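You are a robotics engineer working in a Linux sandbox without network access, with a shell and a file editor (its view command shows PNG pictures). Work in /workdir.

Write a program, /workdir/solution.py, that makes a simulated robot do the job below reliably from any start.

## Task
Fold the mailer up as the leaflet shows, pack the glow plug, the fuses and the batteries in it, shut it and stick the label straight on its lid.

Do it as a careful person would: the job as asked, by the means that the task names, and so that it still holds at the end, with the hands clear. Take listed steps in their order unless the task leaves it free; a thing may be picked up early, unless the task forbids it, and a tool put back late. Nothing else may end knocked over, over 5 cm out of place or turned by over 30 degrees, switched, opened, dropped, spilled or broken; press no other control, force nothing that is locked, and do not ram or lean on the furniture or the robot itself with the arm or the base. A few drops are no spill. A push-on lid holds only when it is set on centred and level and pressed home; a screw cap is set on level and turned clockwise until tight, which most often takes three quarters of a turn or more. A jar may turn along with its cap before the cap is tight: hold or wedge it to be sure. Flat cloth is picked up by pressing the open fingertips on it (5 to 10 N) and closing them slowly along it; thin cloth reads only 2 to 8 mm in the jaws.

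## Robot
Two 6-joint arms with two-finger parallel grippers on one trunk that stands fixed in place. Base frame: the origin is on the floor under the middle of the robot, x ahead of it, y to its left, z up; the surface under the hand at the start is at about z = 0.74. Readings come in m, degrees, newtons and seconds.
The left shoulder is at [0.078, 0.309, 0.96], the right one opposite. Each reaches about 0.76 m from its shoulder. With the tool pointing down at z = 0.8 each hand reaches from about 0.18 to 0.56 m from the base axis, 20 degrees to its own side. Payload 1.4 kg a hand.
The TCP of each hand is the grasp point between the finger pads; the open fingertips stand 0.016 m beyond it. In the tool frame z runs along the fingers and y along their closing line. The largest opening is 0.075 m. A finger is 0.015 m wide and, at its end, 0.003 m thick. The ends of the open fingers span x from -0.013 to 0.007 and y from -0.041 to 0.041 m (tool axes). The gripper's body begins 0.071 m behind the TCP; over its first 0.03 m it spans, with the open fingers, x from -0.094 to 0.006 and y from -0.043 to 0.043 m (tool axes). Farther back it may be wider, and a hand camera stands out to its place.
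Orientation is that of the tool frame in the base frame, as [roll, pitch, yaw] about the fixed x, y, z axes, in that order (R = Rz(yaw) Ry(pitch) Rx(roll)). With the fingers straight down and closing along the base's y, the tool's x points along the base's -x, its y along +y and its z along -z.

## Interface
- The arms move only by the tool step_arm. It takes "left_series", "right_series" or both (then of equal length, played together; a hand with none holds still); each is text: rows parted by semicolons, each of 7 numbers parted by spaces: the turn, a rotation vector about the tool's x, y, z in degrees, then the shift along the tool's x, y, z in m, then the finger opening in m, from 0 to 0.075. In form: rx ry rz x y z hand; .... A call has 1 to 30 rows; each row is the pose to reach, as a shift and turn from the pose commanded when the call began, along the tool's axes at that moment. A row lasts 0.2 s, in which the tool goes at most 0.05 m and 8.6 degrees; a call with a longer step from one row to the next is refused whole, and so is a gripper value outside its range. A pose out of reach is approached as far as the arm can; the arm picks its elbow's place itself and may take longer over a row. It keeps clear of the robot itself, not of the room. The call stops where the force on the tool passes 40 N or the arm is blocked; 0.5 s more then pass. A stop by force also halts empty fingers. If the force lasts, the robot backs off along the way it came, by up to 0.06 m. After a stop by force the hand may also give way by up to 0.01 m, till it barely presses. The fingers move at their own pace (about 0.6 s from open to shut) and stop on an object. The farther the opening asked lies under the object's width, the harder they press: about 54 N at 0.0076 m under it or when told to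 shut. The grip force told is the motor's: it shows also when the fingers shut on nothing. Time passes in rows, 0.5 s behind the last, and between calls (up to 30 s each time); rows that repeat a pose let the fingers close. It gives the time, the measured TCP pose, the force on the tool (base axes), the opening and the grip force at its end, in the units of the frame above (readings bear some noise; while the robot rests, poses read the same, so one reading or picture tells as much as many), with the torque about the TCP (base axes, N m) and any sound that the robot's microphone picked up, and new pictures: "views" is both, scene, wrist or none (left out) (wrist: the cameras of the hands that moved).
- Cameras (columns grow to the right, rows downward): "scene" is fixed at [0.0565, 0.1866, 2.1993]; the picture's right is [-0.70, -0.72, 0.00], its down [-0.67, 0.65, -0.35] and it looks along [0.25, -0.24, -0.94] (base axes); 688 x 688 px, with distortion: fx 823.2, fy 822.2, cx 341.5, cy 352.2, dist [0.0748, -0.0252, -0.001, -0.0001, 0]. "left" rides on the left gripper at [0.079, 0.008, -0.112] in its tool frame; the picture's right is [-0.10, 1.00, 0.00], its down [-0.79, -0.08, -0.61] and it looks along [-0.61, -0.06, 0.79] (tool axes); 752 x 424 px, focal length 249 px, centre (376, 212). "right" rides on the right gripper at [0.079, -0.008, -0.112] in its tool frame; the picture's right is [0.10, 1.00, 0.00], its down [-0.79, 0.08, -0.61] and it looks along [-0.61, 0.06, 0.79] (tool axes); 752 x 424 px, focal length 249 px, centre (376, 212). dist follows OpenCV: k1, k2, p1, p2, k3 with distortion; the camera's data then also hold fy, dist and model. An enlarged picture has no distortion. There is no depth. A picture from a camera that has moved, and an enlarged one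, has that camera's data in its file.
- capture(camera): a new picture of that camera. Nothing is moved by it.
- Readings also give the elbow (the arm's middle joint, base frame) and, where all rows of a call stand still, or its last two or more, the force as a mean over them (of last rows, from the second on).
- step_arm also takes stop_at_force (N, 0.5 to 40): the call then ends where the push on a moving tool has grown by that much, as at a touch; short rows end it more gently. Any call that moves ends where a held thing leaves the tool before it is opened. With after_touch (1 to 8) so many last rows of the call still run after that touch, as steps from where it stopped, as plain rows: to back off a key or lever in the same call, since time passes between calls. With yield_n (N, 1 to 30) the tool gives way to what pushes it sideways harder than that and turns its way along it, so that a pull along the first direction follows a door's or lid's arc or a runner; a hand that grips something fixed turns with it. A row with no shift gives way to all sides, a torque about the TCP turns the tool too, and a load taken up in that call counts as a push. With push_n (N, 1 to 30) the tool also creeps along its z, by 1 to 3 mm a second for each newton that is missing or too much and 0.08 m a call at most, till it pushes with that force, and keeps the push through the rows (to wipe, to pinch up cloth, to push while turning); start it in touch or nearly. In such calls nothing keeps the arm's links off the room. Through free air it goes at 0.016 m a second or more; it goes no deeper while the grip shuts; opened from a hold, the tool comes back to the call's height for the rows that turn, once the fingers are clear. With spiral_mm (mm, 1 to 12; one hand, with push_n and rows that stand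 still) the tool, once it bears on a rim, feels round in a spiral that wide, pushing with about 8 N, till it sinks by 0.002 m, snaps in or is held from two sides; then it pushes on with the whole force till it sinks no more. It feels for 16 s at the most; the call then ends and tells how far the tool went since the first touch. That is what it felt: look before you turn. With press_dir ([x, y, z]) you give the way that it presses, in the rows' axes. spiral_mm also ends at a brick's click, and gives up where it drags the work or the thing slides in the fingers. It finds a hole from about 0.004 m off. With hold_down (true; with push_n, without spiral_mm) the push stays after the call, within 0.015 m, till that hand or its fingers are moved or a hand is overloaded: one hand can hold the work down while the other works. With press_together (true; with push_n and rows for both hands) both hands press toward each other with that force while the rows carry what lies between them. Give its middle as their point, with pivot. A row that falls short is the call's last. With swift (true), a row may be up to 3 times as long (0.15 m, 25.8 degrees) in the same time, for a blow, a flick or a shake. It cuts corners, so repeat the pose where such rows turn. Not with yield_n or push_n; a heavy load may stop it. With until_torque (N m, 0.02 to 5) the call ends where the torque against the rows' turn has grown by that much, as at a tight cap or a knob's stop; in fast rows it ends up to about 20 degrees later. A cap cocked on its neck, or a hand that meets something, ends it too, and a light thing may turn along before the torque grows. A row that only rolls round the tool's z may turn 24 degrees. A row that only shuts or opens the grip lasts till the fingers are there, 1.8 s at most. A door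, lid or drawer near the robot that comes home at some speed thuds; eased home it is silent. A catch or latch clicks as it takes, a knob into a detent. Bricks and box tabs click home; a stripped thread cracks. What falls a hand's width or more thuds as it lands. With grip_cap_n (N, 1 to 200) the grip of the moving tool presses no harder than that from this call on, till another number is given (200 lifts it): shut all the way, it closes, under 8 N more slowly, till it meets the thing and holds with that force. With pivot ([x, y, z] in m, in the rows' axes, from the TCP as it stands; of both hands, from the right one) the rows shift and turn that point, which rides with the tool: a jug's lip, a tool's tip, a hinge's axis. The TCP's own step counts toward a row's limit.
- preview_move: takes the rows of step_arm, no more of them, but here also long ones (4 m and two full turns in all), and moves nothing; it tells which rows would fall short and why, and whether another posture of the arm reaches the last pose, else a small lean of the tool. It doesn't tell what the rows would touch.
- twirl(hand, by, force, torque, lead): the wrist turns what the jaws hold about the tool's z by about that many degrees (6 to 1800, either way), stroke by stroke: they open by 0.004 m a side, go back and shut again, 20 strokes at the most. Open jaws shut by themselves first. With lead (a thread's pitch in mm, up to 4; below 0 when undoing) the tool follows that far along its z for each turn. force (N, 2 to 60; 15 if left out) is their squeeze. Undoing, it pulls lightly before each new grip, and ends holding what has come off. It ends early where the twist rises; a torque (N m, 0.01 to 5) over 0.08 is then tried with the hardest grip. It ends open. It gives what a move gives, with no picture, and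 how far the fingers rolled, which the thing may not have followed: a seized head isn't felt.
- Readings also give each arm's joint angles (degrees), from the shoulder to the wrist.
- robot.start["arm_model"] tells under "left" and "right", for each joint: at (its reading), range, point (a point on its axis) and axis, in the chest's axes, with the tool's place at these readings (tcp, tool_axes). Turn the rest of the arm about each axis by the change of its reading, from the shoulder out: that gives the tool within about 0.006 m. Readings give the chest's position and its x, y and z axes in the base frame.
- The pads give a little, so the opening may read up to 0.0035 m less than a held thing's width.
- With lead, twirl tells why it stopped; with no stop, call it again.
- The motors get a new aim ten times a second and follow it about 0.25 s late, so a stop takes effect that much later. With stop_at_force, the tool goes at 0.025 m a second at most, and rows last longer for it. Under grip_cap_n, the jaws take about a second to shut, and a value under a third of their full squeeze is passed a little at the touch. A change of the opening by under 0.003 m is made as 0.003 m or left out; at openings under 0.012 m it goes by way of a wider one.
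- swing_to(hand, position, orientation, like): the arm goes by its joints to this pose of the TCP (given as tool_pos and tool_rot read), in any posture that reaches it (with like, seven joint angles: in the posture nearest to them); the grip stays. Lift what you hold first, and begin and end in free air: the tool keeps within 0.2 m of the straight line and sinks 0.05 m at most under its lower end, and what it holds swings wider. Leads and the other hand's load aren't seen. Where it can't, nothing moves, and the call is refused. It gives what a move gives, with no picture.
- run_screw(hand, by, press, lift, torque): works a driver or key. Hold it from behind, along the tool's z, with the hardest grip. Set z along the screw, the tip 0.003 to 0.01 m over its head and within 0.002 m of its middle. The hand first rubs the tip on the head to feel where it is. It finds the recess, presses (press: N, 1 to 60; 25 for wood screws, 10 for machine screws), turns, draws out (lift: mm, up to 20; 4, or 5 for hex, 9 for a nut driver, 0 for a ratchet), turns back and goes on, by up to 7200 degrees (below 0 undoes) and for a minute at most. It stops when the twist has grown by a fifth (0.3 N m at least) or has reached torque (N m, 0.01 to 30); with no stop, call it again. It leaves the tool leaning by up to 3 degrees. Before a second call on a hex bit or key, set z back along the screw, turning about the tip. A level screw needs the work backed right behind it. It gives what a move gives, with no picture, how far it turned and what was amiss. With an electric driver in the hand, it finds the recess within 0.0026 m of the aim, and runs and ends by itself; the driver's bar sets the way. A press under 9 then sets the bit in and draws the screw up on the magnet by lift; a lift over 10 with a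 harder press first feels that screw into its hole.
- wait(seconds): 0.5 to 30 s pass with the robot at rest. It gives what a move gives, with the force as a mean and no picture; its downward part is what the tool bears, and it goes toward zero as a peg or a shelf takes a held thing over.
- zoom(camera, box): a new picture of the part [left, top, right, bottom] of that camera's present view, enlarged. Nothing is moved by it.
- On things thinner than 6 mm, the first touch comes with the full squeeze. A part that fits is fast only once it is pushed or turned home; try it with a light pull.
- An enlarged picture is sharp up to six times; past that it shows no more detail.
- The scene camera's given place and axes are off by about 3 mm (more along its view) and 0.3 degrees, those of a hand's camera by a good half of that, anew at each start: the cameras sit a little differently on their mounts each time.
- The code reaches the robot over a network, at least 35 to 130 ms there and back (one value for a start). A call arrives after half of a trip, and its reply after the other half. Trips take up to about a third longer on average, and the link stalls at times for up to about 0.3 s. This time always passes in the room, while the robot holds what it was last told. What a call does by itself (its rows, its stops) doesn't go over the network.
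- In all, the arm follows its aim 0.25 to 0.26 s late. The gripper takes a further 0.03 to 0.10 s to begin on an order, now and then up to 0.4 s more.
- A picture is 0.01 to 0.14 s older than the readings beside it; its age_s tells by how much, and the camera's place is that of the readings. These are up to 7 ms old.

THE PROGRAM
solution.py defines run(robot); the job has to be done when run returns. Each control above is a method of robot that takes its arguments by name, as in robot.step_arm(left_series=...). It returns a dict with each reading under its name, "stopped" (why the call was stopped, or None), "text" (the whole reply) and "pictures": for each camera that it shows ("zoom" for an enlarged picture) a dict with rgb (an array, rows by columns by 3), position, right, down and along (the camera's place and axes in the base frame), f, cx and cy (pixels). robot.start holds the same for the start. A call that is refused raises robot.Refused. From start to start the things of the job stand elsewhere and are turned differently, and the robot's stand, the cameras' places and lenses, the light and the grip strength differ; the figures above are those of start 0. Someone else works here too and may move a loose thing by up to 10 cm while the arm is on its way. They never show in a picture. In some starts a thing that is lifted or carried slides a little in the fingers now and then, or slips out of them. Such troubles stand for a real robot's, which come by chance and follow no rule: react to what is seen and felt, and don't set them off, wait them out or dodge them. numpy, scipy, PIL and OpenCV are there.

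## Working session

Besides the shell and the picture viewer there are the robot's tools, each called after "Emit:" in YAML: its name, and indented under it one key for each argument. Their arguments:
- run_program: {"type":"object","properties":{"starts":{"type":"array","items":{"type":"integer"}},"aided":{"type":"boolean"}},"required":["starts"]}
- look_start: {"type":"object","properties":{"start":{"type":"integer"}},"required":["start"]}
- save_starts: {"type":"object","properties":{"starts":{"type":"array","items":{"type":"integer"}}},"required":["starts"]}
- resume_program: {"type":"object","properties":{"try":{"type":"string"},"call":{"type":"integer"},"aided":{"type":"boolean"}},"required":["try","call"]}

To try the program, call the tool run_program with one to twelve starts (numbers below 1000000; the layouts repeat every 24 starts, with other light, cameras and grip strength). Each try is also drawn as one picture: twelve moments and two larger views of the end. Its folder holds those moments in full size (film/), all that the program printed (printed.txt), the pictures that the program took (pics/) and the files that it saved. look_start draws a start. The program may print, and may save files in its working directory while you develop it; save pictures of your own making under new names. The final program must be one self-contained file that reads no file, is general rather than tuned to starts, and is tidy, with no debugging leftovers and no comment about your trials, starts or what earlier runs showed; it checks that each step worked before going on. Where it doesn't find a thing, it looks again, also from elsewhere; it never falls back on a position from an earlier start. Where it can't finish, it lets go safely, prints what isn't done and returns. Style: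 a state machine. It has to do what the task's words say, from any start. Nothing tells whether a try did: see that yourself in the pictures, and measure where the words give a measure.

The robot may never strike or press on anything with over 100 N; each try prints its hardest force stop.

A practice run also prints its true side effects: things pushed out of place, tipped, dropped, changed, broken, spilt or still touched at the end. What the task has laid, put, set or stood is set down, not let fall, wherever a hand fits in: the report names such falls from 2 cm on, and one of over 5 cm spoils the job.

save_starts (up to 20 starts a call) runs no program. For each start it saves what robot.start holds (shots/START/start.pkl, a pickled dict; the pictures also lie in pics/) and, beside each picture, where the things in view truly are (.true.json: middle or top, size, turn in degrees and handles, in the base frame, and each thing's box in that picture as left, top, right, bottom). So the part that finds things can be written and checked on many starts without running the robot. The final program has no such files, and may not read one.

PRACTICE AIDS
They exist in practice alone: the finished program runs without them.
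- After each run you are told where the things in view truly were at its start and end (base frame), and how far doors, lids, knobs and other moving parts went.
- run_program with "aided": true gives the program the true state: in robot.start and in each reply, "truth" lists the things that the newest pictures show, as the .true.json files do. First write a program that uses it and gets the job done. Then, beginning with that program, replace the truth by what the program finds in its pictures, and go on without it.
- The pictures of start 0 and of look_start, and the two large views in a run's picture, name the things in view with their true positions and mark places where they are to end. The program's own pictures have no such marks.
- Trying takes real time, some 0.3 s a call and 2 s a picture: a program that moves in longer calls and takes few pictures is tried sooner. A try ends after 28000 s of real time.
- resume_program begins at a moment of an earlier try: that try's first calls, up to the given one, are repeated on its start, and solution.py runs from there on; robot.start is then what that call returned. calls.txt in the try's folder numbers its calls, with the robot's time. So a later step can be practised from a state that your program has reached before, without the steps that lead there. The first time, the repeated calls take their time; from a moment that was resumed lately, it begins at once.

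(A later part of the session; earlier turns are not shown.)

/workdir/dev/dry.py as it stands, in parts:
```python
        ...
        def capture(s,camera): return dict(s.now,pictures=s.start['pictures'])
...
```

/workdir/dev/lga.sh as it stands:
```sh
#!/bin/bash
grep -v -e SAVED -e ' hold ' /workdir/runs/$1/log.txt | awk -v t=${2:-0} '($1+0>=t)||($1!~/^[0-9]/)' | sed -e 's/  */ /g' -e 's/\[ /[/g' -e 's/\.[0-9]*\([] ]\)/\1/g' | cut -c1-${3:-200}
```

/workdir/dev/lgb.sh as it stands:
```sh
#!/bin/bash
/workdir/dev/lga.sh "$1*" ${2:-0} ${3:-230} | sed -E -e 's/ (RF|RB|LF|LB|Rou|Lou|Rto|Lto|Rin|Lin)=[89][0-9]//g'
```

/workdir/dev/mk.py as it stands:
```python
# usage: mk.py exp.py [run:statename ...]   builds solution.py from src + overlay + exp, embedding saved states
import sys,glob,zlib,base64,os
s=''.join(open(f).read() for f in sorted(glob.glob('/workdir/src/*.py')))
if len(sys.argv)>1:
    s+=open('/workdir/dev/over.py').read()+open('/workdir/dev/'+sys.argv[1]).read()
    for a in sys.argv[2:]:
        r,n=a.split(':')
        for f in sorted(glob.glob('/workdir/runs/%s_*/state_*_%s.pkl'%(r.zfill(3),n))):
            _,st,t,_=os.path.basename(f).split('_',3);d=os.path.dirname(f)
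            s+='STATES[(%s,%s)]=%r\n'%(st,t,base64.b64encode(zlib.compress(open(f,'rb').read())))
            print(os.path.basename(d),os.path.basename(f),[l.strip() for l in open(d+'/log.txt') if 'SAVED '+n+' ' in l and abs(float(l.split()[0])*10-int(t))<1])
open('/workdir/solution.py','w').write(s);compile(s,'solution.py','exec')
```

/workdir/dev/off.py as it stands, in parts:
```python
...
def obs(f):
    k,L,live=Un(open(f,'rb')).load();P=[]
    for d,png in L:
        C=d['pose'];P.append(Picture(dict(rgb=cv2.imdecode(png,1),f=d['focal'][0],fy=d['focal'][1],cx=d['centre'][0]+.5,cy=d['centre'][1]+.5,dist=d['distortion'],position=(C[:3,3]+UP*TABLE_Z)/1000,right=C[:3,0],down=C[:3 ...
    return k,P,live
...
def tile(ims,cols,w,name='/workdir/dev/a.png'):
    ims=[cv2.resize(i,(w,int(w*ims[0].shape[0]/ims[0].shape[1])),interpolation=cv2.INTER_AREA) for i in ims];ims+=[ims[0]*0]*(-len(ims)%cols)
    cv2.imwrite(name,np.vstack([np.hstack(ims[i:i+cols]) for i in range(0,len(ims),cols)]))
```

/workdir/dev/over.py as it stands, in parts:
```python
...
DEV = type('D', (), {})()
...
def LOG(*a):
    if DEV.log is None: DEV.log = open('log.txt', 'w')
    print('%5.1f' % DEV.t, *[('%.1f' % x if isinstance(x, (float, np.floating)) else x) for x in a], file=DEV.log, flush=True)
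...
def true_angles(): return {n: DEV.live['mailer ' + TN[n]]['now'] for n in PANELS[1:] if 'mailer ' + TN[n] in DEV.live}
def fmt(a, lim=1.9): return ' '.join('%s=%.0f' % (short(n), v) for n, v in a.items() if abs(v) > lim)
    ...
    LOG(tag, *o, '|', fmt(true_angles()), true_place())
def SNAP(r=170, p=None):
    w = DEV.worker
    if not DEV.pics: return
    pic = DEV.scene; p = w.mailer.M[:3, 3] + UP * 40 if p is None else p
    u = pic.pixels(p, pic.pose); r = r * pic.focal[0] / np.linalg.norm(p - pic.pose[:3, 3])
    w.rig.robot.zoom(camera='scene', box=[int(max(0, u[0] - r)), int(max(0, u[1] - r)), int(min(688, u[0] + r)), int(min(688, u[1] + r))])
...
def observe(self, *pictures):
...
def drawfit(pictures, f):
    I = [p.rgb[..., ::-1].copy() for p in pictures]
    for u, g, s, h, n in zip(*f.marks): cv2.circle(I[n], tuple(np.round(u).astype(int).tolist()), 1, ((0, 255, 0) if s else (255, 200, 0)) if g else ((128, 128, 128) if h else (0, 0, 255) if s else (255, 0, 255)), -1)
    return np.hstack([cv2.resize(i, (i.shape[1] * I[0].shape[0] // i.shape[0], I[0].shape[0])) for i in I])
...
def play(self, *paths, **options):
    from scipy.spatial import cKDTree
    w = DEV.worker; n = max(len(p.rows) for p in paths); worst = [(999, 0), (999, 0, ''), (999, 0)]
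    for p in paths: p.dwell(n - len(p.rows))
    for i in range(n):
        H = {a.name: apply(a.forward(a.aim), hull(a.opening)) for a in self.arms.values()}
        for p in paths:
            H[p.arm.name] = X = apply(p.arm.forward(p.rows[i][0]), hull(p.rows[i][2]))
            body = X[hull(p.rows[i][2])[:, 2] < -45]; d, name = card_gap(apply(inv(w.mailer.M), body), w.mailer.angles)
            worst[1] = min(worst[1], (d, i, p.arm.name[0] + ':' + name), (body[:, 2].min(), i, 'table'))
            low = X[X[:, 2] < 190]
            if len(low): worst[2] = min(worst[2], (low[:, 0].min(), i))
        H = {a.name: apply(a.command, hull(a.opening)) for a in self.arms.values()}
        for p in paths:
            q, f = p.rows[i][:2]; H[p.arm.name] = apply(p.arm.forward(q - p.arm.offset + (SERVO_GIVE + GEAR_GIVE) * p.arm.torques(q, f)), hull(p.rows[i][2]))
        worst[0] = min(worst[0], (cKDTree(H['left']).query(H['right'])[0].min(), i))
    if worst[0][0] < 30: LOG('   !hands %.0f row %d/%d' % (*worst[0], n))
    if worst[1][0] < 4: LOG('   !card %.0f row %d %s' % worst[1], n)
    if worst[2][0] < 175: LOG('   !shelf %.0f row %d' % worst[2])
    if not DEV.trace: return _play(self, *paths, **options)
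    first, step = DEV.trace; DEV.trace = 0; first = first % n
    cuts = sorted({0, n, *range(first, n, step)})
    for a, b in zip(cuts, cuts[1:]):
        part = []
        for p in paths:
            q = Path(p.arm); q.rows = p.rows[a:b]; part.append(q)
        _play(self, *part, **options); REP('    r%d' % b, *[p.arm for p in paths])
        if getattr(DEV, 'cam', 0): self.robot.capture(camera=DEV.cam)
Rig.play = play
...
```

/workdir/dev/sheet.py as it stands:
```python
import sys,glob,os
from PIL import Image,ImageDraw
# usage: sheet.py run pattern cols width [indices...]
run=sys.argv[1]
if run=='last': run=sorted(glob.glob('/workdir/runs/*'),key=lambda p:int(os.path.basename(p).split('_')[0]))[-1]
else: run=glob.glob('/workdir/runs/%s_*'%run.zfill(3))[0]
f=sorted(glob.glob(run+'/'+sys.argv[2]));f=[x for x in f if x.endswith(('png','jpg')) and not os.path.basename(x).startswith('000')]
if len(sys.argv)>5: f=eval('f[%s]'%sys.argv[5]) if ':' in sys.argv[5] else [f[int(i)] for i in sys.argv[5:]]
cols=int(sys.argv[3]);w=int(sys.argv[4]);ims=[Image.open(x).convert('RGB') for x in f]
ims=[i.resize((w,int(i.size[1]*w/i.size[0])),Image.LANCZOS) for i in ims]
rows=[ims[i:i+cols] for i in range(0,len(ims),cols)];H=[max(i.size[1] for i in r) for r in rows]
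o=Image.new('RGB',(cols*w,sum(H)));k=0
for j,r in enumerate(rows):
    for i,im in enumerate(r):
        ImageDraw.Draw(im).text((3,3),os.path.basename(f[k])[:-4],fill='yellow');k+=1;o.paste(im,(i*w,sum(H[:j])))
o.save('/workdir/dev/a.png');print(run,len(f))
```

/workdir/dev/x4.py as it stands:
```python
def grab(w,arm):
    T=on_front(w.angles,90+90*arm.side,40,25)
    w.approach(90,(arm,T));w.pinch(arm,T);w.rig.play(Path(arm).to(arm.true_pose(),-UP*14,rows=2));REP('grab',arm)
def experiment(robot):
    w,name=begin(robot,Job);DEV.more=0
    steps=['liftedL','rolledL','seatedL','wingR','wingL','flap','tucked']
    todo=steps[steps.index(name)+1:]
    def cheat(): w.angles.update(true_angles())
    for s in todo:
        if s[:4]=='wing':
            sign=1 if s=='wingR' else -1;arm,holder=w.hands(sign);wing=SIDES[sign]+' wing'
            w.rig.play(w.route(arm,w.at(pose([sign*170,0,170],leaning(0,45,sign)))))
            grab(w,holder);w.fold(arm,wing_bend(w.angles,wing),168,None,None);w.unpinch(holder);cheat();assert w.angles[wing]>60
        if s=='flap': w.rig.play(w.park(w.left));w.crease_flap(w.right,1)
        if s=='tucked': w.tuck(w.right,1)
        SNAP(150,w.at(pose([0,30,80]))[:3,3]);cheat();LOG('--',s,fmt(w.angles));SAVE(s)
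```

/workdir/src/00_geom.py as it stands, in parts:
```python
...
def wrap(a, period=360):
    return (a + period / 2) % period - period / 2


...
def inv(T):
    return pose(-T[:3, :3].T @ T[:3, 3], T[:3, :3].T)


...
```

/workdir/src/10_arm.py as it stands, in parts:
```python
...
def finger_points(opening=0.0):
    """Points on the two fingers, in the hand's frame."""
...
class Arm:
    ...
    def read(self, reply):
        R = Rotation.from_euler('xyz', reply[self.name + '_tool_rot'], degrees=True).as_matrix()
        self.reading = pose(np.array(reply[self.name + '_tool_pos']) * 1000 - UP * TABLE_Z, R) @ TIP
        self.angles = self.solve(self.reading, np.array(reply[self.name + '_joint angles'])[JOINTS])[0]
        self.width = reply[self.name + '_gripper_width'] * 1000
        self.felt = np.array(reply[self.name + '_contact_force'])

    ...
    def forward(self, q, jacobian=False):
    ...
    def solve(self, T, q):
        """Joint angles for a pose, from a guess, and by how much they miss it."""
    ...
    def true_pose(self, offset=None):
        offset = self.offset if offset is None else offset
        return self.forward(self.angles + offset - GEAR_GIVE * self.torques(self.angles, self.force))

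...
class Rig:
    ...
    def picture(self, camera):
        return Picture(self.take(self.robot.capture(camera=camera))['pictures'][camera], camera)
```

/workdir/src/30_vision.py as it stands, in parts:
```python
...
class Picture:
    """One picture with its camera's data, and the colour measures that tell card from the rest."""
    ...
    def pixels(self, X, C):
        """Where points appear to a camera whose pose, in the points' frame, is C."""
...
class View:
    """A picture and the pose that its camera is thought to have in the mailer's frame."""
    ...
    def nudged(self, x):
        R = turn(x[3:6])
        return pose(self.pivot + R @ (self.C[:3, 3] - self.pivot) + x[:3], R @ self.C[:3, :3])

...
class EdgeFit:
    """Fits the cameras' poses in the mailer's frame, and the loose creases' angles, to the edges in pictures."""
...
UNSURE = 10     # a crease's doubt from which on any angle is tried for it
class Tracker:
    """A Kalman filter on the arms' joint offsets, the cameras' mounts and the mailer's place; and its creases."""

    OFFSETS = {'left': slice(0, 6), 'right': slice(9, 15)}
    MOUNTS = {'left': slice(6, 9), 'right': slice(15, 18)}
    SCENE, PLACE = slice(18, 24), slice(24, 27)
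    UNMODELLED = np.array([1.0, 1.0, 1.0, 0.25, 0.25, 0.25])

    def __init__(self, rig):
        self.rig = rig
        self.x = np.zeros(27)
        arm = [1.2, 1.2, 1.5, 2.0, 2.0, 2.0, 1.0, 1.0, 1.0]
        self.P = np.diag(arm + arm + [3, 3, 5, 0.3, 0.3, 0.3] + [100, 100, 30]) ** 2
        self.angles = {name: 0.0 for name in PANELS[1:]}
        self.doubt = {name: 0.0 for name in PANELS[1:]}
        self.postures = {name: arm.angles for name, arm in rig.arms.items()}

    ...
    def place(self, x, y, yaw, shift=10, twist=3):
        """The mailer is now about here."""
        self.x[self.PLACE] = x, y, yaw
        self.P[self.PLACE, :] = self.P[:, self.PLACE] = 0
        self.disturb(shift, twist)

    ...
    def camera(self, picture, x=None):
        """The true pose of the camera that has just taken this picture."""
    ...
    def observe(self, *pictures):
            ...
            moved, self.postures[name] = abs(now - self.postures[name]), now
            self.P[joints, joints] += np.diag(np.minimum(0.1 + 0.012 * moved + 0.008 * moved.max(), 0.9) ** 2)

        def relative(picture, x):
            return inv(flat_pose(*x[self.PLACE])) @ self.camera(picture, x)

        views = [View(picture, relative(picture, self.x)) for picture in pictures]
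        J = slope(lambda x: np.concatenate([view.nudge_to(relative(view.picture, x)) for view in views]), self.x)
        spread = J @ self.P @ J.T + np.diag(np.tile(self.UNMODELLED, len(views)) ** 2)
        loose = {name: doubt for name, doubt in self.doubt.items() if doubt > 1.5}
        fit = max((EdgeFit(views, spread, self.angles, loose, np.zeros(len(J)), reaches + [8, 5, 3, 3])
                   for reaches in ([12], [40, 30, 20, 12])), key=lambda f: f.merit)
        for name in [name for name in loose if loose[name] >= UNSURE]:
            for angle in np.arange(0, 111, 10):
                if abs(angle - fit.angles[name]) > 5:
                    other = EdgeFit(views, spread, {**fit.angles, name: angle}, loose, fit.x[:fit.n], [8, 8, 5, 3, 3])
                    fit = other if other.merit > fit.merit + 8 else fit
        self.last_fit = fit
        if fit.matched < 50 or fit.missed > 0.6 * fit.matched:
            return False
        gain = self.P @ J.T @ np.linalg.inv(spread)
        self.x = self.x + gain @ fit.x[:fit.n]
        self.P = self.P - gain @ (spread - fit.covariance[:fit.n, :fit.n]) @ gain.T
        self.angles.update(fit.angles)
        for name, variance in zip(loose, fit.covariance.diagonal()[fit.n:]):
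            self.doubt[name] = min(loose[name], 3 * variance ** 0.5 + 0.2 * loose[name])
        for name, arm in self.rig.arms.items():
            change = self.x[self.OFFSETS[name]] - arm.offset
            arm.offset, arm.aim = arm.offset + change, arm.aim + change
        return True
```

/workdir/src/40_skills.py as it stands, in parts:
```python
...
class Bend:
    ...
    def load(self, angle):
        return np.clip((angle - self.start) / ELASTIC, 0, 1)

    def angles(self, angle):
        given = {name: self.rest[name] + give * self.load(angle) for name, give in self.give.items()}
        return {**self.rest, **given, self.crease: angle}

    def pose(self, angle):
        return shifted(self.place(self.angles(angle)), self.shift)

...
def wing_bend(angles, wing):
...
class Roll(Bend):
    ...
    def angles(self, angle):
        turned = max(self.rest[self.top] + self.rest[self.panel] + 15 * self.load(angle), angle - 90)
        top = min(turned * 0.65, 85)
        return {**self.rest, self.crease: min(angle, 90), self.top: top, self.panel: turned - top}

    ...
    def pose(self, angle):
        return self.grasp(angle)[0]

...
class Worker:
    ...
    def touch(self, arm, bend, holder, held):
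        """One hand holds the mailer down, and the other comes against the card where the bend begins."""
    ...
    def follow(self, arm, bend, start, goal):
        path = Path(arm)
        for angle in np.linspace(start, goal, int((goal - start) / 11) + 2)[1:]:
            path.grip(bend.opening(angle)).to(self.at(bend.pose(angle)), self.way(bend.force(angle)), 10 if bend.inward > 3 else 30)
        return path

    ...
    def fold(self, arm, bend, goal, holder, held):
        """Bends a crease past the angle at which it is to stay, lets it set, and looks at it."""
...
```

```bash
cd /workdir; ls runs/038*/pics | tr '\n' ' '; cat runs/038*/pics/299_right.json | head -c 600; python3 - <<'E'
from PIL import Image
a=Image.open('/workdir/runs/038_start44/pics/299_right.png').crop((280,0,680,280)).resize((800,560),Image.LANCZOS)
b=Image.open('/workdir/runs/038_start44/pics/300_left.png').crop((60,80,360,360)).resize((600,560),Image.LANCZOS)
o=Image.new('RGB',(1400,560));o.paste(a,(0,0));o.paste(b,(800,0));o.save('/workdir/dev/a.png')
E
```

```text
274_right.json 274_right.png 276_left.json 276_left.png 277_right.json 277_right.png 287_left.json 287_left.png 288_right.json 288_right.png 292_left.json 292_left.png 293_right.json 293_right.png 295_left.json 295_left.png 296_right.json 296_right.png 299_right.json 299_right.png 300_left.json 300_left.png 302_left.json 302_left.png {"position": [0.4115, -0.2233, 0.9172], "right": [-0.0879, 0.634, 0.7683], "down": [0.7859, -0.4299, 0.4445], "along": [0.612, 0.6429, -0.4605], "f": 249.2, "cx": 376.0, "cy": 212.0, "age_s": 0.069}
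```

View /workdir/dev/a.png

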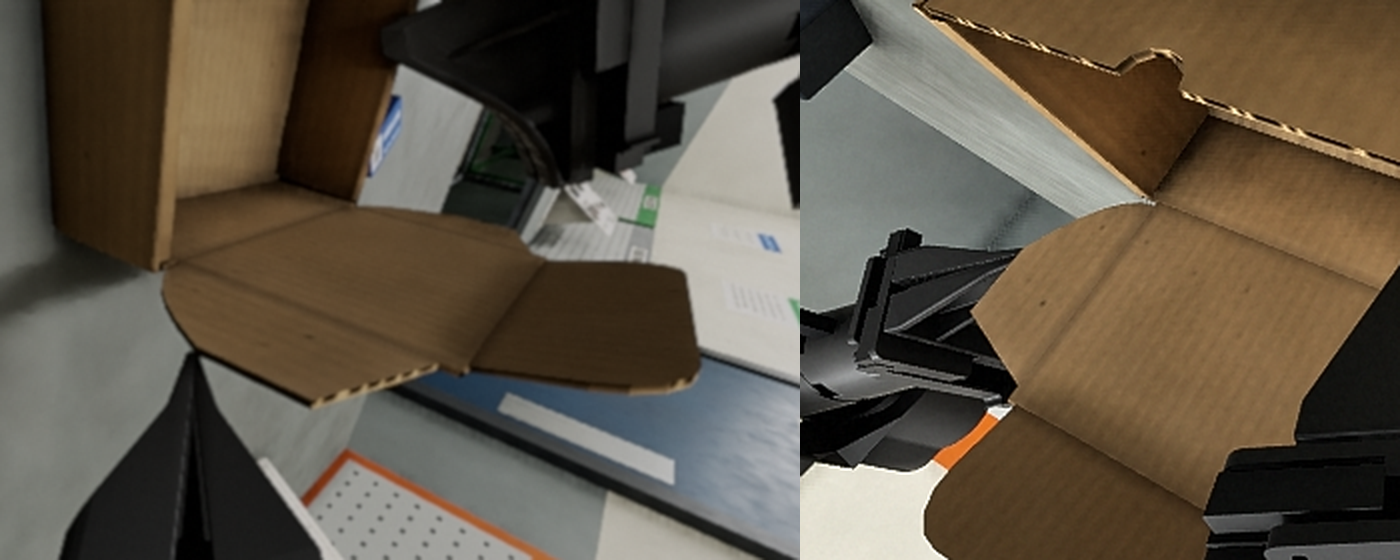

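```bash
cd /workdir; cat > dev/t14.py <<'E'
exec(open('/workdir/dev/off.py').read())
k,P,live=obs('/workdir/runs/038_start44/obs/042.pkl')
d=json.load(open('/workdir/runs/038_start44/pics/299_right.json'));d['rgb']=cv2.imread('/workdir/runs/038_start44/pics/299_right.png')[...,::-1]
p=Picture(d,'right');a=k.rig.arms['right']
mount=inv(a.forward(a.angles))@P[1].pose;print('mount',mount[:3,3])
Tr=p.pose@inv(mount);a.angles=a.solve(Tr,a.angles)[0]
C=inv(k.M)@k.camera(p);print('est tip',(C@inv(mount))[:3,3],k.x[15:18])
A={**k.angles,'right wing':5}
f=EdgeFit([View(p,C)],np.diag([8,8,8,3,3,3])**2,A,{'right wing':8,'lid':4,'flap':8},np.zeros(6),[20,12,8,5,3,3]);C2=f.views[0].nudged(f.x)
print('fit tip',(C2@inv(mount))[:3,3],f.x,f.matched,f.missed)
I=drawfit([p],f)
for u in p.pixels(finger_points()[:200],mount): cv2.circle(I,tuple(np.round(u).astype(int).tolist()),0,(0,255,255),-1)
cv2.imwrite('/workdir/dev/a.png',cv2.resize(I[:280,280:680],None,fx=2.5,fy=2.5))
E
python3 dev/t14.py
```

```text
mount [  78.7   -6.8 -127.9]
est tip [116.1  70.5 112.5] [ 1.   1.3 -1.3]
fit tip [129.   66.9 106.6] [12.9 -3.6 -5.9  0.6  0.9  0.5 -3.2  2.3  2.2] 207 18
```

View /workdir/dev/a.png

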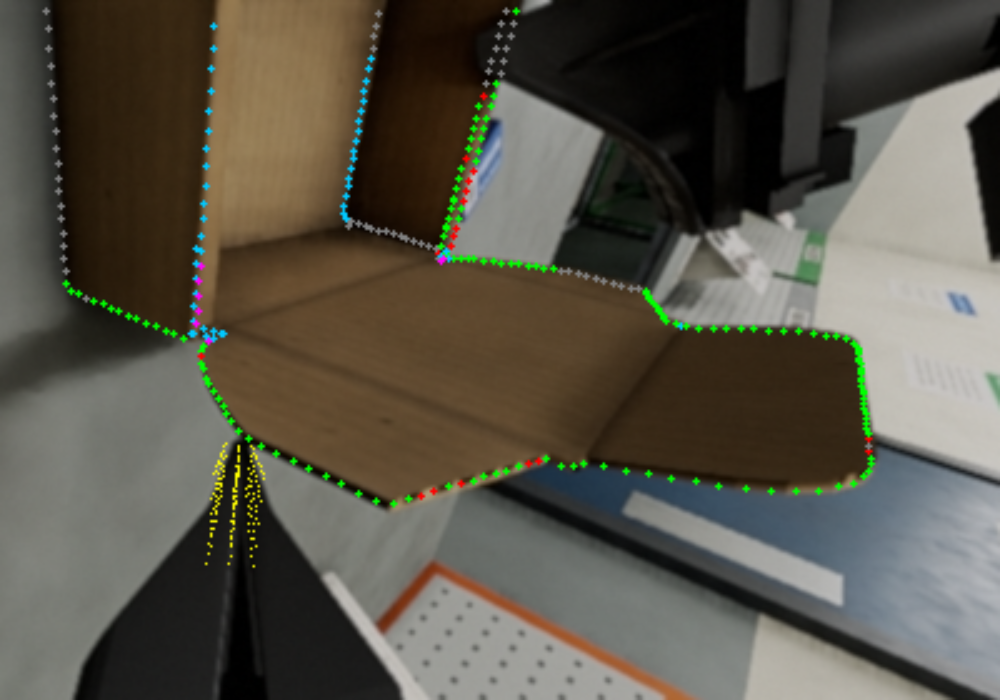

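```bash
cd /workdir; cat > dev/t15.py <<'E'
exec(open('/workdir/dev/off.py').read())
import copy
for f in sys.argv[1:]:
    k,P,live=obs(f);print(f)
    def tips(k): return [(inv(k.M)@k.rig.arms[p.camera].true_pose(k.x[k.OFFSETS[p.camera]]))[:3,3] for p in P]
    print('before',tips(k),k.x[:18],'\n sd',np.sqrt(k.P.diagonal()[:18]),[a.angles for a in k.rig.arms.values()],{n:v for n,v in k.doubt.items() if v>1.5})
    ims=[]
    for p in P:
        C=inv(k.M)@k.camera(p);a=k.rig.arms[p.camera];mount=inv(a.forward(a.angles))@p.pose@pose(k.x[k.MOUNTS[p.camera]])
        loose={n:v for n,v in k.doubt.items() if v>1.5}
        g=EdgeFit([View(p,C)],np.diag([8,8,8,3,3,3])**2,k.angles,loose,np.zeros(6),[30,20,12,8,5,3,3]);print(' free',(g.views[0].nudged(g.x)@inv(mount))[:3,3],g.x,g.matched,g.missed);ims.append(drawfit([p],g))
    k.observe(*P);g=k.last_fit;print('after',tips(k),g.x,g.matched,g.missed)
    cv2.imwrite('/workdir/dev/a.png',np.vstack([np.hstack(ims),drawfit(P,g)]))
E
python3 dev/t15.py runs/039*/obs/043.pkl runs/038*/obs/042.pkl
```

```text
runs/039_start44/obs/043.pkl
before [array([-38.1, -55.2,  31.8]), array([162.6,  77.6, 147.8])] [ 1.1 -1.4  2.1  2.3  2.9 -0.8 -0.2  0.6  0.4  0.5 -4.   4.3 -1.2  0.5  0.1  1.1  1.2 -1.6] 
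 sd [0.4 0.4 0.7 0.7 0.4 0.6 0.7 0.8 0.8 0.4 0.6 0.8 0.6 0.3 0.5 0.8 0.8 0.9] [array([ 35.8,  31.8, 111.7,  18.1,  67.7, -49.5]), array([ 0. , 53. , 62.1, 64.1, 40.7,  1.4])] {'front': np.float64(1.582890749291155), 'back': np.float64(2.1084402085082945), 'lid': np.float64(3.1544245363807013), 'flap': 4, 'right front ear': np.float64(2.6627693961410324), 'right back ear': np.float64(2.4178425497241114), 'right outer': np.float64(1.841186381760758), 'right top': 6, 'right inner': 6, 'left front ear': np.float64(2.3139535573763137), 'left back ear': np.float64(2.1984139004415373), 'left outer': np.float64(2.5491580085414984), 'left top': 6, 'left inner': 6}
 free [-33.8 -55.7  29.5] [ 4.4 -0.7 -2.3  0.5  0.3 -0.3 -0.   0.8  0.4  0.   0.   0.  -0.3 -1.4  1.4  0.1  0.1 -0.7 -0.1  0. ] 174 21
 free [173.5  68.2 139.8] [11.4 -9.4 -8.3 -1.1  0.5 -2.1  0.  -0.4 -1.  -0.9  0.  -0.1 -0.7 -0.1  0.   0.  -0.  -1.3 -2.7 -0.8] 192 11
after [array([-35.5, -55.9,  31.1]), array([164.9,  74.2, 140.7])] [ 3.6 -0.8 -1.   0.1  0.3 -0.5  2.5 -3.3 -7.5 -1.2 -0.2 -0.2 -0.   1.1  0.1  0.9  0.   0.1 -1.  -1.5  2.3  0.   0.1 -1.4 -3.5 -0.6] 294 111
runs/038_start44/obs/042.pkl
before [array([-89.6, -14. ,  78.1]), array([162.6,  82.8, 148.3])] [ 1.1 -1.3  2.4  2.3  2.2 -0.9 -0.3  0.6  0.4  1.4 -3.6  4.4 -1.8  0.5  2.2  1.   1.3 -1.3] 
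 sd [0.4 0.4 0.6 0.6 0.4 0.4 0.7 0.8 0.8 0.3 0.4 0.5 0.5 0.3 0.3 0.8 0.8 0.9] [array([ 21.6,  16.6, 130. ,  -6.7,  76.6,  34.8]), array([-1.1, 53.8, 60. , 65.3, 40.2, -1. ])] {'front': np.float64(1.582890749291155), 'back': np.float64(2.1084402085082945), 'lid': np.float64(3.1544245363807013), 'flap': 4, 'right front ear': np.float64(2.6627693961410324), 'right back ear': np.float64(2.4178425497241114), 'right outer': np.float64(1.841186381760758), 'right top': 6, 'right inner': 6, 'left front ear': np.float64(2.3139535573763137), 'left back ear': np.float64(2.1984139004415373), 'left outer': np.float64(2.5491580085414984), 'left top': 6, 'left inner': 6}
 free [-83.  -17.6  78.5] [ 6.4 -4.3  0.7  1.6  0.9  2.6 -0.8  1.3  1.9 -0.9  0.   0.  -0.9 -2.5  1.9  0.   0.  -0.9 -0.6 -0.1] 312 21
 free [174.5  79.9 144. ] [11.8 -3.  -4.2  0.5  0.3  0.6  0.   0.5  1.1  1.2  0.   0.1 -0.3 -0.   0.   0.   0.1 -0.   0.1  0.4] 205 25
after [array([-91.8, -14.4,  77.8]), array([165.8,  81.5, 145.7])] [-2.4 -0.8 -0.1 -0.1 -0.1  0.8  3.2 -1.4 -2.4  0.3 -0.7  0.5 -0.1 -0.1  1.7  2.   0.   0.   0.8 -1.4 -1.   0.   0.2 -0.9  0.7  1.2] 402 150
```

View /workdir/dev/a.png

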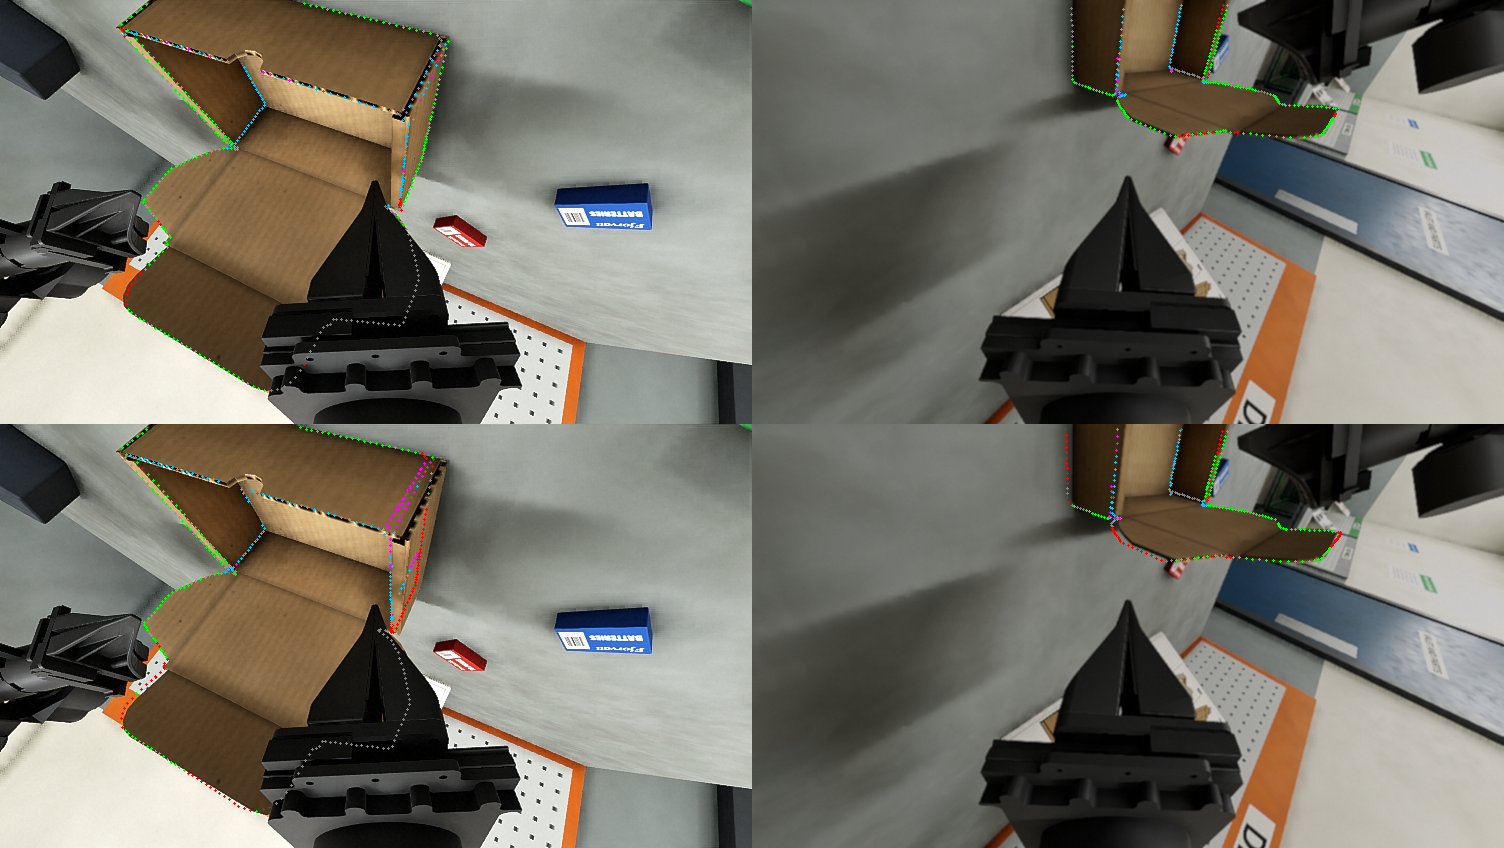

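```bash
cd /workdir; for r in 02[2-9] 03[0-9]; do for d in runs/${r}_start44; do echo $d $(ls $d/obs 2>/dev/null| sed 's/.pkl//' | sed -n '1p;$p') $(head -1 $d/log.txt | cut -c1-50); done; done; grep -h -B1 'SAVED fold_ears4\|SAVED lifted ' runs/025*44/log.txt runs/028*/log.txt | cut -c1-100; grep -h 'see' runs/025*44/log.txt | tail -3 | cut -c1-60
```

```text
runs/022_start44 001 009 0.0 see1 s ok 463/55 d-1,0,0
runs/023_start44 001 014 0.0 see1 s ok 463/55 d-1,0,0
runs/024_start44 001 009 0.0 see1 s ok 463/55 d-1,0,0
runs/025_start44 001 040 0.0 see1 s ok 463/55 d-1,0,0
runs/026_start44 025 029 238.9 resumed (44, 2372) fold_ears4
runs/027_start44 025 027 238.9 resumed (44, 2372) fold_ears4
runs/028_start44 025 034 238.9 resumed (44, 2372) fold_ears4
runs/029_start44 029 034 272.2 resumed (44, 2721) lifted
runs/030_start44 029 031 272.2 resumed (44, 2721) lifted
runs/031_start44 029 035 272.2 resumed (44, 2721) lifted
runs/032_start44 029 033 272.2 resumed (44, 2721) lifted
runs/033_start44 029 039 272.2 resumed (44, 2721) lifted
runs/034_start44 039 049 352.2 resumed (44, 3520) liftedL
runs/035_start44 039 044 352.2 resumed (44, 3520) liftedL
runs/036_start44 039 040 352.2 resumed (44, 3520) liftedL
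runs/037_start44 039 039 352.2 resumed (44, 3520) liftedL
runs/038_start44 039 042 352.2 resumed (44, 3520) liftedL
runs/039_start44 042 044 380.4 resumed (44, 3802) seatedL
237.2 -- fold_ears | fr=67 ba=58 li=3 fl=15 Rfrea=87 Rbaea=85 Lfrea=90 Lbaea=82
237.2 == SAVED fold_ears4 call 158
--
272.1 room 91.4
272.1 == SAVED lifted call 179
337.0   see38 lr ok 744/87 d0,0,0 Rou=5()
340.1   see39 lr ok 740/126 d-0,-0,-0 li=-0(3) Rin=-3(-0)
351.4   see40 lr ok 670/139 d0,0,0 Rou=5(4)
```

```bash
cd /workdir; python3 - <<'E'
f='/workdir/src/30_vision.py';s=open(f).read()
a=s.index("        spread = J @ self.P @ J.T + np.diag");b=s.index("        self.last_fit = fit")
s=s[:a]+'''        loose = {name: doubt for name, doubt in self.doubt.items() if doubt > 1.5}
        guesses = []
        for P, reaches, odds in ((self.P, [12], 15), (self.P + self.SURPRISE, [30, 20, 12], 0), (self.P + self.SURPRISE, [12], 0)):
            spread = J @ P @ J.T + np.diag(np.tile(self.UNMODELLED, len(views)) ** 2)
            fit = EdgeFit(views, spread, self.angles, loose, np.zeros(len(J)), reaches + [8, 5, 3, 3])
            guesses.append((fit.merit + odds, fit, P, spread))
        _, fit, P, spread = max(guesses, key=lambda guess: guess[0])
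        self.why = [round(g[0]) for g in guesses]
        for name in [name for name in loose if loose[name] >= UNSURE]:
            for angle in np.arange(0, 111, 10):
                if abs(angle - fit.angles[name]) > 5:
                    other = EdgeFit(views, spread, {**fit.angles, name: angle}, loose, fit.x[:fit.n], [8, 8, 5, 3, 3])
                    fit = other if other.merit > fit.merit + 8 else fit
'''+s[b:]
s=s.replace("gain = self.P @ J.T @ np.linalg.inv(spread)","gain = P @ J.T @ np.linalg.inv(spread)").replace("self.P = self.P - gain @","self.P = P - gain @")
s=s.replace("    UNMODELLED = np.array([1.0, 1.0, 1.0, 0.25, 0.25, 0.25])\n","    UNMODELLED = np.array([1.0, 1.0, 1.0, 0.25, 0.25, 0.25])\n    SURPRISE = np.diag(([1.0] * 6 + [0] * 3) * 2 + [0] * 6 + [6, 6, 2]) ** 2\n")
open(f,'w').write(s)
E
cat > dev/replay.py <<'E'
# replays the looks of a chain of runs with the present tracker: replay.py run:first:last ...
exec(open('/workdir/dev/off.py').read())
x=P=post=None;tm=tq=0;t0=time.time()
for a in sys.argv[1:]:
    r,i,j=a.split(':')
    for n in range(int(i),int(j)+1):
        k,pics,live=obs(glob.glob('/workdir/runs/%s*/obs/%03d.pkl'%(r,n))[0])
        if x is not None:
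            old=k.x[24:].copy();reset=not k.P[24:,:24].any();k.x,k.P=x,P
            if reset: k.place(*old)
        b=k.x.copy();ok=k.observe(*pics);x,P=k.x,k.P;f=k.last_fit;tm+=f.matched;tq+=f.missed
        m=live.get('mailer');e='' if m is None else np.r_[k.x[24:26]-np.array(m['centre'][:2])*1000,wrap(k.x[26]-m['yaw'])]
        print(n,'ok' if ok else 'FAIL',f.matched,f.missed,k.why,'%.0f'%abs(f.x[:f.n].reshape(-1,6)[:,:3]).max(),e,k.x[0:6],k.x[9:15])
print(tm,tq,time.time()-t0,k.x[6:9],k.x[15:18])
E
python3 dev/replay.py 025_start44:1:24 028:25:28 033:29:38 038:39:41 039:42:44
```

```text
1 ok 463 55 [423, 408, 408] 3 [ 6.7 -2.7  0.2] [0. 0. 0. 0. 0. 0.] [0. 0. 0. 0. 0. 0.]
2 ok 894 32 [870, 858, 856] 7 [3.3 0.4 0.4] [ 0.7  1.2 -0.8  0.8  3.  -1. ] [ 0.1 -0.5 -0.4 -1.  -0.2  0.9]
3 ok 564 36 [533, 511, 516] 7 [1.5 3.6 0.5] [-0.   0.8 -1.   2.2  4.  -2.2] [ 0.3 -1.1  0.2 -1.3 -0.6  0.9]
4 ok 549 39 [492, 509, 509] 3 [-0.2  6.7  0.9] [-0.1  1.2 -1.4  2.1  3.9 -1.7] [ 0.8 -1.2  0.4 -1.6 -0.8  1.1]
5 ok 455 36 [426, 424, 426] 7 [-0.2  7.2  0.8] [ 0.2  1.1 -1.2  2.1  2.8 -1.3] [ 0.3 -1.   0.8 -1.8 -0.1  0.9]
6 ok 512 46 [470, 457, 457] 4 [-1.1  2.4  0.9] [ 0.5  1.2 -1.2  2.   2.7 -1.2] [ 0.1 -0.9  1.  -1.8  0.1  0.7]
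7 ok 647 30 [627, 614, 615] 5 [-1.   2.8  0.9] [ 0.9  1.1 -1.4  1.7  3.4 -0.7] [ 0.1 -1.4  0.4 -1.6 -0.6  0.9]
8 ok 542 12 [542, 527, 539] 4 [-2.   1.6 -0.2] [ 0.9  1.  -1.5  1.7  3.4 -1. ] [-0.2 -1.5  1.  -1.1 -0.5  0.7]
9 ok 475 41 [446, 433, 427] 6 [-1.9  2.3 -0.2] [ 1.   0.8 -1.4  1.8  3.3 -1.1] [-0.  -0.9  1.3 -1.1 -0.4  0.8]
10 ok 528 40 [444, 482, 486] 3 [-0.   1.1 -0.3] [ 0.9  0.9 -1.3  1.6  3.1 -1.2] [ 0.2 -0.8  1.  -1.8  0.4  1. ]
11 ok 359 36 [320, 320, 320] 10 [-0.9 -0.2  0.7] [ 0.8  1.1 -1.4  2.8  2.9 -1.2] [ 0.9 -0.9  0.1 -1.2 -0.7  0.9]
12 ok 421 57 [376, 357, 357] 10 [-3.9  3.5  0.8] [ 0.6  1.  -1.2  2.2  3.2 -1.3] [ 1.  -1.1  0.3 -1.2 -0.7  0.9]
13 ok 388 39 [363, 361, 362] 5 [-3.6  3.2  0.7] [ 0.   1.2 -1.3  2.1  3.3 -1.1] [ 0.9 -1.2  0.3 -1.2 -0.8  0.8]
14 ok 496 43 [466, 448, 448] 5 [-2.6  4.5  0.3] [-0.1  1.1 -1.   2.1  3.4 -1.4] [ 0.6 -1.5  0.5 -1.2 -1.1  0.6]
15 ok 699 58 [571, 639, 558] 6 [-1.6  6.2  0.9] [ 0.4  0.9 -1.1  3.   3.3 -1.8] [ 0.5 -0.9  0.7 -1.3 -0.5  0.7]
16 ok 639 38 [610, 596, 595] 2 [-3.8  6.5  1. ] [ 0.4  0.8 -0.8  2.5  3.3 -1.3] [ 0.6 -1.3  0.8 -0.8 -0.6  0.8]
17 ok 706 58 [658, 643, 642] 2 [-3.3  6.7  0.9] [ 0.4  0.8 -0.7  2.7  3.3 -1.2] [ 0.6 -1.3  0.9 -0.8 -0.6  0.9]
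18 ok 611 30 [590, 576, 575] 3 [-3.9  8.4  0.8] [ 0.2  0.6 -0.6  2.4  3.2 -1.3] [ 0.7 -1.7  0.9 -0.9 -1.   0.9]
19 ok 758 75 [691, 687, 691] 3 [-3.6  8.7  0.9] [ 0.2  0.5 -0.3  2.3  3.3 -1.3] [ 0.8 -1.7  0.4 -0.9 -0.6  1. ]
20 ok 696 50 [644, 637, 634] 3 [-4.4  9.9  0.9] [ 0.1  0.5 -0.3  2.2  3.3 -1.2] [ 1.  -1.3  0.4 -0.8 -0.7  0.9]
21 ok 675 84 [580, 589, 589] 3 [-3.3 12.   0.7] [-0.   0.2 -0.3  2.2  3.5 -1.2] [ 1.2 -0.9  0.7 -1.4 -0.5  0.8]
22 ok 654 32 [633, 601, 626] 5 [-6.2 10.6  0.7] [ 0.1  0.1  0.5  2.3  3.4 -1. ] [ 1.5 -0.9  0.7 -1.4 -0.3  1. ]
23 ok 789 91 [673, 696, 693] 2 [-4.1 10.7  0.6] [-0.2 -0.3  0.4  1.5  3.3 -1.1] [ 1.5 -1.1  0.9 -1.6 -0.3  0.9]
24 ok 824 39 [774, 784, 784] 4 [-4.6 10.   1. ] [ 0.2 -0.   0.6  1.8  3.5 -1. ] [ 1.6 -1.   0.7 -1.8 -0.   1.1]
25 ok 755 90 [678, 671, 678] 2 [-3.4 11.1  1.3] [-0.  -0.1  0.7  1.8  3.6 -1. ] [ 1.2 -0.7  0.3 -2.2 -0.4  1.1]
26 ok 766 79 [679, 685, 686] 4 [-4.4 11.5  1.2] [ 0.1  0.1  0.7  1.4  3.8 -1.1] [ 1.4 -0.4  0.5 -2.2 -1.1  1. ]
27 ok 913 113 [812, 798, 798] 2 [-4.  11.   1.3] [ 0.3  0.2  0.7  1.5  4.  -0.9] [ 1.2 -0.4  0.6 -2.2 -1.1  1. ]
28 ok 841 108 [637, 715, 717] 3 [-4.4 11.7  1.2] [ 0.2 -0.   0.8  1.2  3.8 -1.1] [ 1.1 -0.9  0.5 -1.7 -0.8  0.8]
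29 ok 648 70 [589, 574, 573] 4 [-4.6 12.8  1.5] [-0.1 -0.5  0.8  1.3  3.4 -0.7] [ 1.4 -1.7  0.9 -1.6 -0.9  0.7]
30 ok 512 91 [360, 384, 386] 4 [-4.1 12.6  2. ] [-0.4 -0.9  1.1  1.5  3.  -0.6] [ 1.2 -1.7  0.9 -1.7 -1.   0.6]
31 ok 646 84 [573, 559, 560] 2 [-4.5 13.6  2.1] [-0.5 -0.9  1.4  1.1  3.2 -0.7] [ 1.4 -1.8  0.9 -1.6 -0.9  0.7]
32 ok 498 84 [410, 386, 389] 1 [-3.7 13.6  1.2] [-0.5 -1.   1.4  1.1  3.2 -0.7] [ 1.4 -1.8  0.9 -1.6 -0.8  0.7]
33 ok 445 67 [331, 377, 375] 5 [-5.8 13.4  1.8] [-0.4 -0.5  1.4  1.   3.3 -0.3] [ 1.5 -1.1  0.8 -1.2 -0.7  0.7]
34 ok 463 56 [352, 406, 402] 3 [-4.8 12.1  1.1] [-0.2 -0.7  1.3  0.7  3.1 -0.4] [ 1.6 -1.   0.7 -1.1 -0.6  1.2]
35 ok 590 70 [531, 517, 510] 3 [-4.5 12.1  1.1] [-0.4 -0.5  1.3  1.2  2.8 -0.7] [ 1.4 -1.1  0.7 -0.9 -0.2  1.1]
36 ok 595 66 [488, 526, 524] 3 [-4.  10.5  1.2] [-0.1 -0.5  1.5  1.   2.8 -1.1] [ 1.5 -1.   0.7 -1.6  0.   0.9]
37 ok 732 60 [683, 667, 670] 2 [-3.9 11.2  1.3] [-0.2 -0.6  1.7  0.9  3.3 -0.7] [ 1.7 -1.   0.8 -1.5  0.1  0.9]
38 ok 672 46 [590, 623, 622] 6 [-4.1  9.8  0.8] [-0.1 -0.9  1.7  0.9  3.3 -0.8] [ 1.6 -1.1  0.9 -1.9  0.1  0.9]
39 ok 642 106 [547, 539, 546] 4 [-3.8 10.4  0.7] [-0.2 -0.6  1.6  1.7  3.5 -1.1] [ 1.3 -0.9  1.  -1.5  0.2  1.3]
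40 ok 474 59 [320, 405, 411] 6 [-4.  11.8  1.6] [-0.  -0.3  1.2  1.5  3.2 -1.2] [ 1.3 -1.4  0.9 -1.5  0.   1.1]
41 ok 511 71 [427, 437, 435] 4 [-5.1 11.   1.2] [ 0.3 -0.4  1.4  1.4  3.6 -1.4] [ 1.2 -1.2  1.  -1.3 -0.4  1.2]
42 ok 502 45 [351, 454, 333] 7 [-6.3 11.3  0.9] [-0.4 -0.5  0.9  1.5  4.2 -0.5] [ 1.  -1.1  1.  -1.4 -0.7  1.1]
43 ok 351 43 [138, 304, 305] 10 [-6.2 12.3  1.8] [-0.6 -0.2  0.8  1.7  3.8 -0.5] [ 0.8 -0.8  0.7 -1.3 -0.3  0.6]
44 ok 331 67 [179, 182, 181] 6 [-6.4 14.1  2.6] [-0.8 -0.4  0.8  2.3  3.6 -0.5] [ 1.6 -1.5  1.  -1.3 -0.8  0.6]
26231 2572 31.67858099937439 [-0.5  0.2  0.2] [ 0.8  0.8 -0.8]
```

```bash
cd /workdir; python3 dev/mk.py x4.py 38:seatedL
```

```text
038_start44 state_44_3802_seatedL.pkl ['380.2 == SAVED seatedL call 249']
```

Emit:
resume_program:
  try: "038_start44"
  call: 249
  aided: true

```text
start 44: the program ran to its end; ended at 410 s after 19 calls; force stops 0; side effects: none; picture: runs/040_start44/film.png
truly, at the start (base frame, m): mailer middle [0.43, 0.029, 0.741], turned 169.0 degrees; glow plug middle [0.342, 0.237, 0.749], turned 74.0 degrees; mailer inside top [0.43, 0.025, 0.743], turned 169.0 degrees; fuses middle [0.62, 0.158, 0.748], turned -116.0 degrees; batteries middle [0.474, 0.239, 0.748], turned -46.0 degrees; label middle [0.425, -0.518, 0.815], turned -54.0 degrees; mailer right lid wing middle [0.297, -0.119, 0.741], turned to 0.0 degrees (shut 90.0, open 0.0); mailer right back ear middle [0.302, -0.032, 0.741], turned to 0.0 degrees (shut 90.0, open 0.0); mailer lid middle [0.398, -0.138, 0.741], turned to -0.0 degrees (shut 90.0, open 0.0); mailer back wall middle [0.414, -0.056, 0.741], turned to -0.0 degrees (shut 90.0, open 0.0); mailer tuck flap middle [0.383,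 -0.217, 0.741], turned to -0.0 degrees (shut 90.0, open 0.0); mailer right front ear middle [0.333, 0.133, 0.741], turned to -0.0 degrees (shut 90.0, open 0.0); mailer right outer wall middle [0.31, 0.052, 0.741], turned to -0.0 degrees (shut 90.0, open 0.0); mailer right wall top middle [0.278, 0.058, 0.741], turned to -0.0 degrees (shut 90.0, open 0.0); mailer right inner wall middle [0.247, 0.064, 0.741], turned to -0.0 degrees (shut 90.0, open 0.0); mailer left lid wing middle [0.5, -0.158, 0.741], turned to 0.0 degrees (shut 90.0, open 0.0)
truly, at the end (base frame, m): mailer middle [0.434, 0.006, 0.741], turned -90.0 degrees; glow plug middle [0.342, 0.237, 0.749], turned 74.0 degrees; mailer inside top [0.438, 0.006, 0.743], turned -90.0 degrees; fuses middle [0.621, 0.165, 0.748], turned -124.0 degrees; batteries middle [0.473, 0.24, 0.748], turned -48.0 degrees; label middle [0.425, -0.518, 0.815], turned -54.0 degrees; mailer left wall top middle [0.435, 0.096, 0.799], turned to 93.5 degrees (shut 90.0, open 0.0); mailer left inner wall middle [0.435, 0.092, 0.771], turned to 85.8 degrees (shut 90.0, open 0.0); mailer front wall middle [0.377, 0.006, 0.77], turned to 89.0 degrees (shut 90.0, open 0.0); mailer right lid wing middle [0.484, -0.096, 0.856], turned to 23.9 degrees (shut 90.0, open 0.0); mailer left outer wall middle [0.435, 0.1, 0.771], turned to 89.5 degrees (shut 90.0, open 0.0); mailer left back ear middle [0.467, 0.096, 0.77], turned to 89.5 degrees (shut 90.0, open 0.0); mailer left lid wing middle [0.494, 0.109, 0.855], turned to -1.0 degrees (shut 90.0, open 0.0); mailer lid middle [0.493, 0.006, 0.854], turned to -0.4 degrees (shut 90.0, open 0.0); mailer right wall top middle [0.434, -0.084, 0.799], turned to 92.8 degrees (shut 90.0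, open 0.0); mailer back wall middle [0.491, 0.006, 0.771], turned to 89.1 degrees (shut 90.0, open 0.0)
truly, parts that move: mailer right lid wing turns from 90 (shut) to 0 (open) degrees: 0 at the start, 0 to 60.9 on the way, 23.9 at the end; mailer right back ear turns from 90 (shut) to 0 (open) degrees: 0 at the start, 0 to 89.5 on the way, 89.5 at the end; mailer lid turns from 90 (shut) to 0 (open) degrees: -0 at the start, -0.6 to 1.8 on the way, -0.4 at the end; mailer back wall turns from 90 (shut) to 0 (open) degrees: -0 at the start, -0 to 89.3 on the way, 89.1 at the end; mailer tuck flap turns from 90 (shut) to 0 (open) degrees: -0 at the start, -0 to 14.5 on the way, 14.5 at the end; mailer right front ear turns from 90 (shut) to 0 (open) degrees: -0 at the start, -0 to 89.5 on the way, 89.5 at the end; mailer right outer wall turns from 90 (shut) to 0 (open) degrees: -0 at the start, -0 to 89.5 on the way, 89.5 at the end; mailer right wall top turns from 90 (shut) to 0 (open) degrees: -0 at the start, -0 to 92.8 on the way, 92.8 at the end
                                                                                       ^^^^^^^^^^^^^^^^^
AssertionError
```

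```bash
cd /workdir; sed -i 's/=\[89\]\[0-9\]\/\/g/=[89][0-9](\\([0-9]*\\))?\/\/g/' dev/lgb.sh; dev/lgb.sh 040; python3 dev/sheet.py 40 'pics/*zoom*png' 4 380 2>&1 | tail -1
```

```text
380 resumed (44, 3802) seatedL
386 see42 lr ok 472/39 d3,6,-1
392 pinched l [-39 -54 31] aim [-40 -55 32] F [-1 0 3] w 2 | fr=89 ba=89 @431,4,-93 t0
393 grab l [-38 -52 32] aim [-39 -54 31] F [-0 2 15] w 2 | fr=89 ba=89 @431,4,-93 t1
394 see43 lr ok 371/48 d4,2,1
397 touch right wing [0 -1 -3] F [1 4 -0]
399 stroke 71/60 off 25 push 2 out 0 r [105 3 101] aim [106 27 112] F [2 1 -1] | fr=89 Rwi=61 @431,4,-93 t1
403 dwell r [104 10 103] aim [106 27 112] F [2 1 -1] | fr=89 Rwi=60 @432,4,-92 t0
406 see44 lr ok 388/49 d4,0,2 Rwi=24(24)
410 TRACE [('run', 1484), ('experiment', 1498)] AssertionError
ValueError: cannot write empty image
```

```bash
cd /workdir; python3 - <<'E'
f='/workdir/dev/over.py';s=open(f).read()
s=s.replace("        if getattr(DEV, 'cam', 0): self.robot.capture(camera=DEV.cam)","        if getattr(DEV, 'cam', 0): TRUE(self.arms[DEV.cam])")
s=s.replace("def SNAP(",'''def TRUE(arm):
    w = DEV.worker; k = w.mailer; p = w.rig.picture(arm.name); A = {**k.angles, **true_angles()}
    C = inv(k.M) @ k.camera(p); mount = inv(arm.forward(arm.angles)) @ p.pose @ pose(k.x[k.MOUNTS[arm.name]])
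    g = EdgeFit([View(p, C)], np.diag([8, 8, 8, 3, 3, 3]) ** 2, A, {}, np.zeros(6), [30, 20, 12, 8, 5, 3, 3])
    LOG('      true', (g.views[0].nudged(g.x) @ inv(mount))[:3, 3], g.x[3:6], g.matched, g.missed, fmt(true_angles()))
def SNAP(''',1)
open(f,'w').write(s)
f='/workdir/dev/x4.py';s=open(f).read()
s=s.replace("grab(w,holder);w.fold(","grab(w,holder);b=wing_bend(w.angles,wing);w.touch(arm,b,None,None);TRUE(arm);DEV.trace=(1,1);DEV.cam=arm.name;w.rig.play(w.follow(arm,b,0,90));break;w.fold(")
open(f,'w').write(s)
E
python3 dev/mk.py x4.py 38:seatedL
```

```text
038_start44 state_44_3802_seatedL.pkl ['380.2 == SAVED seatedL call 249']
```

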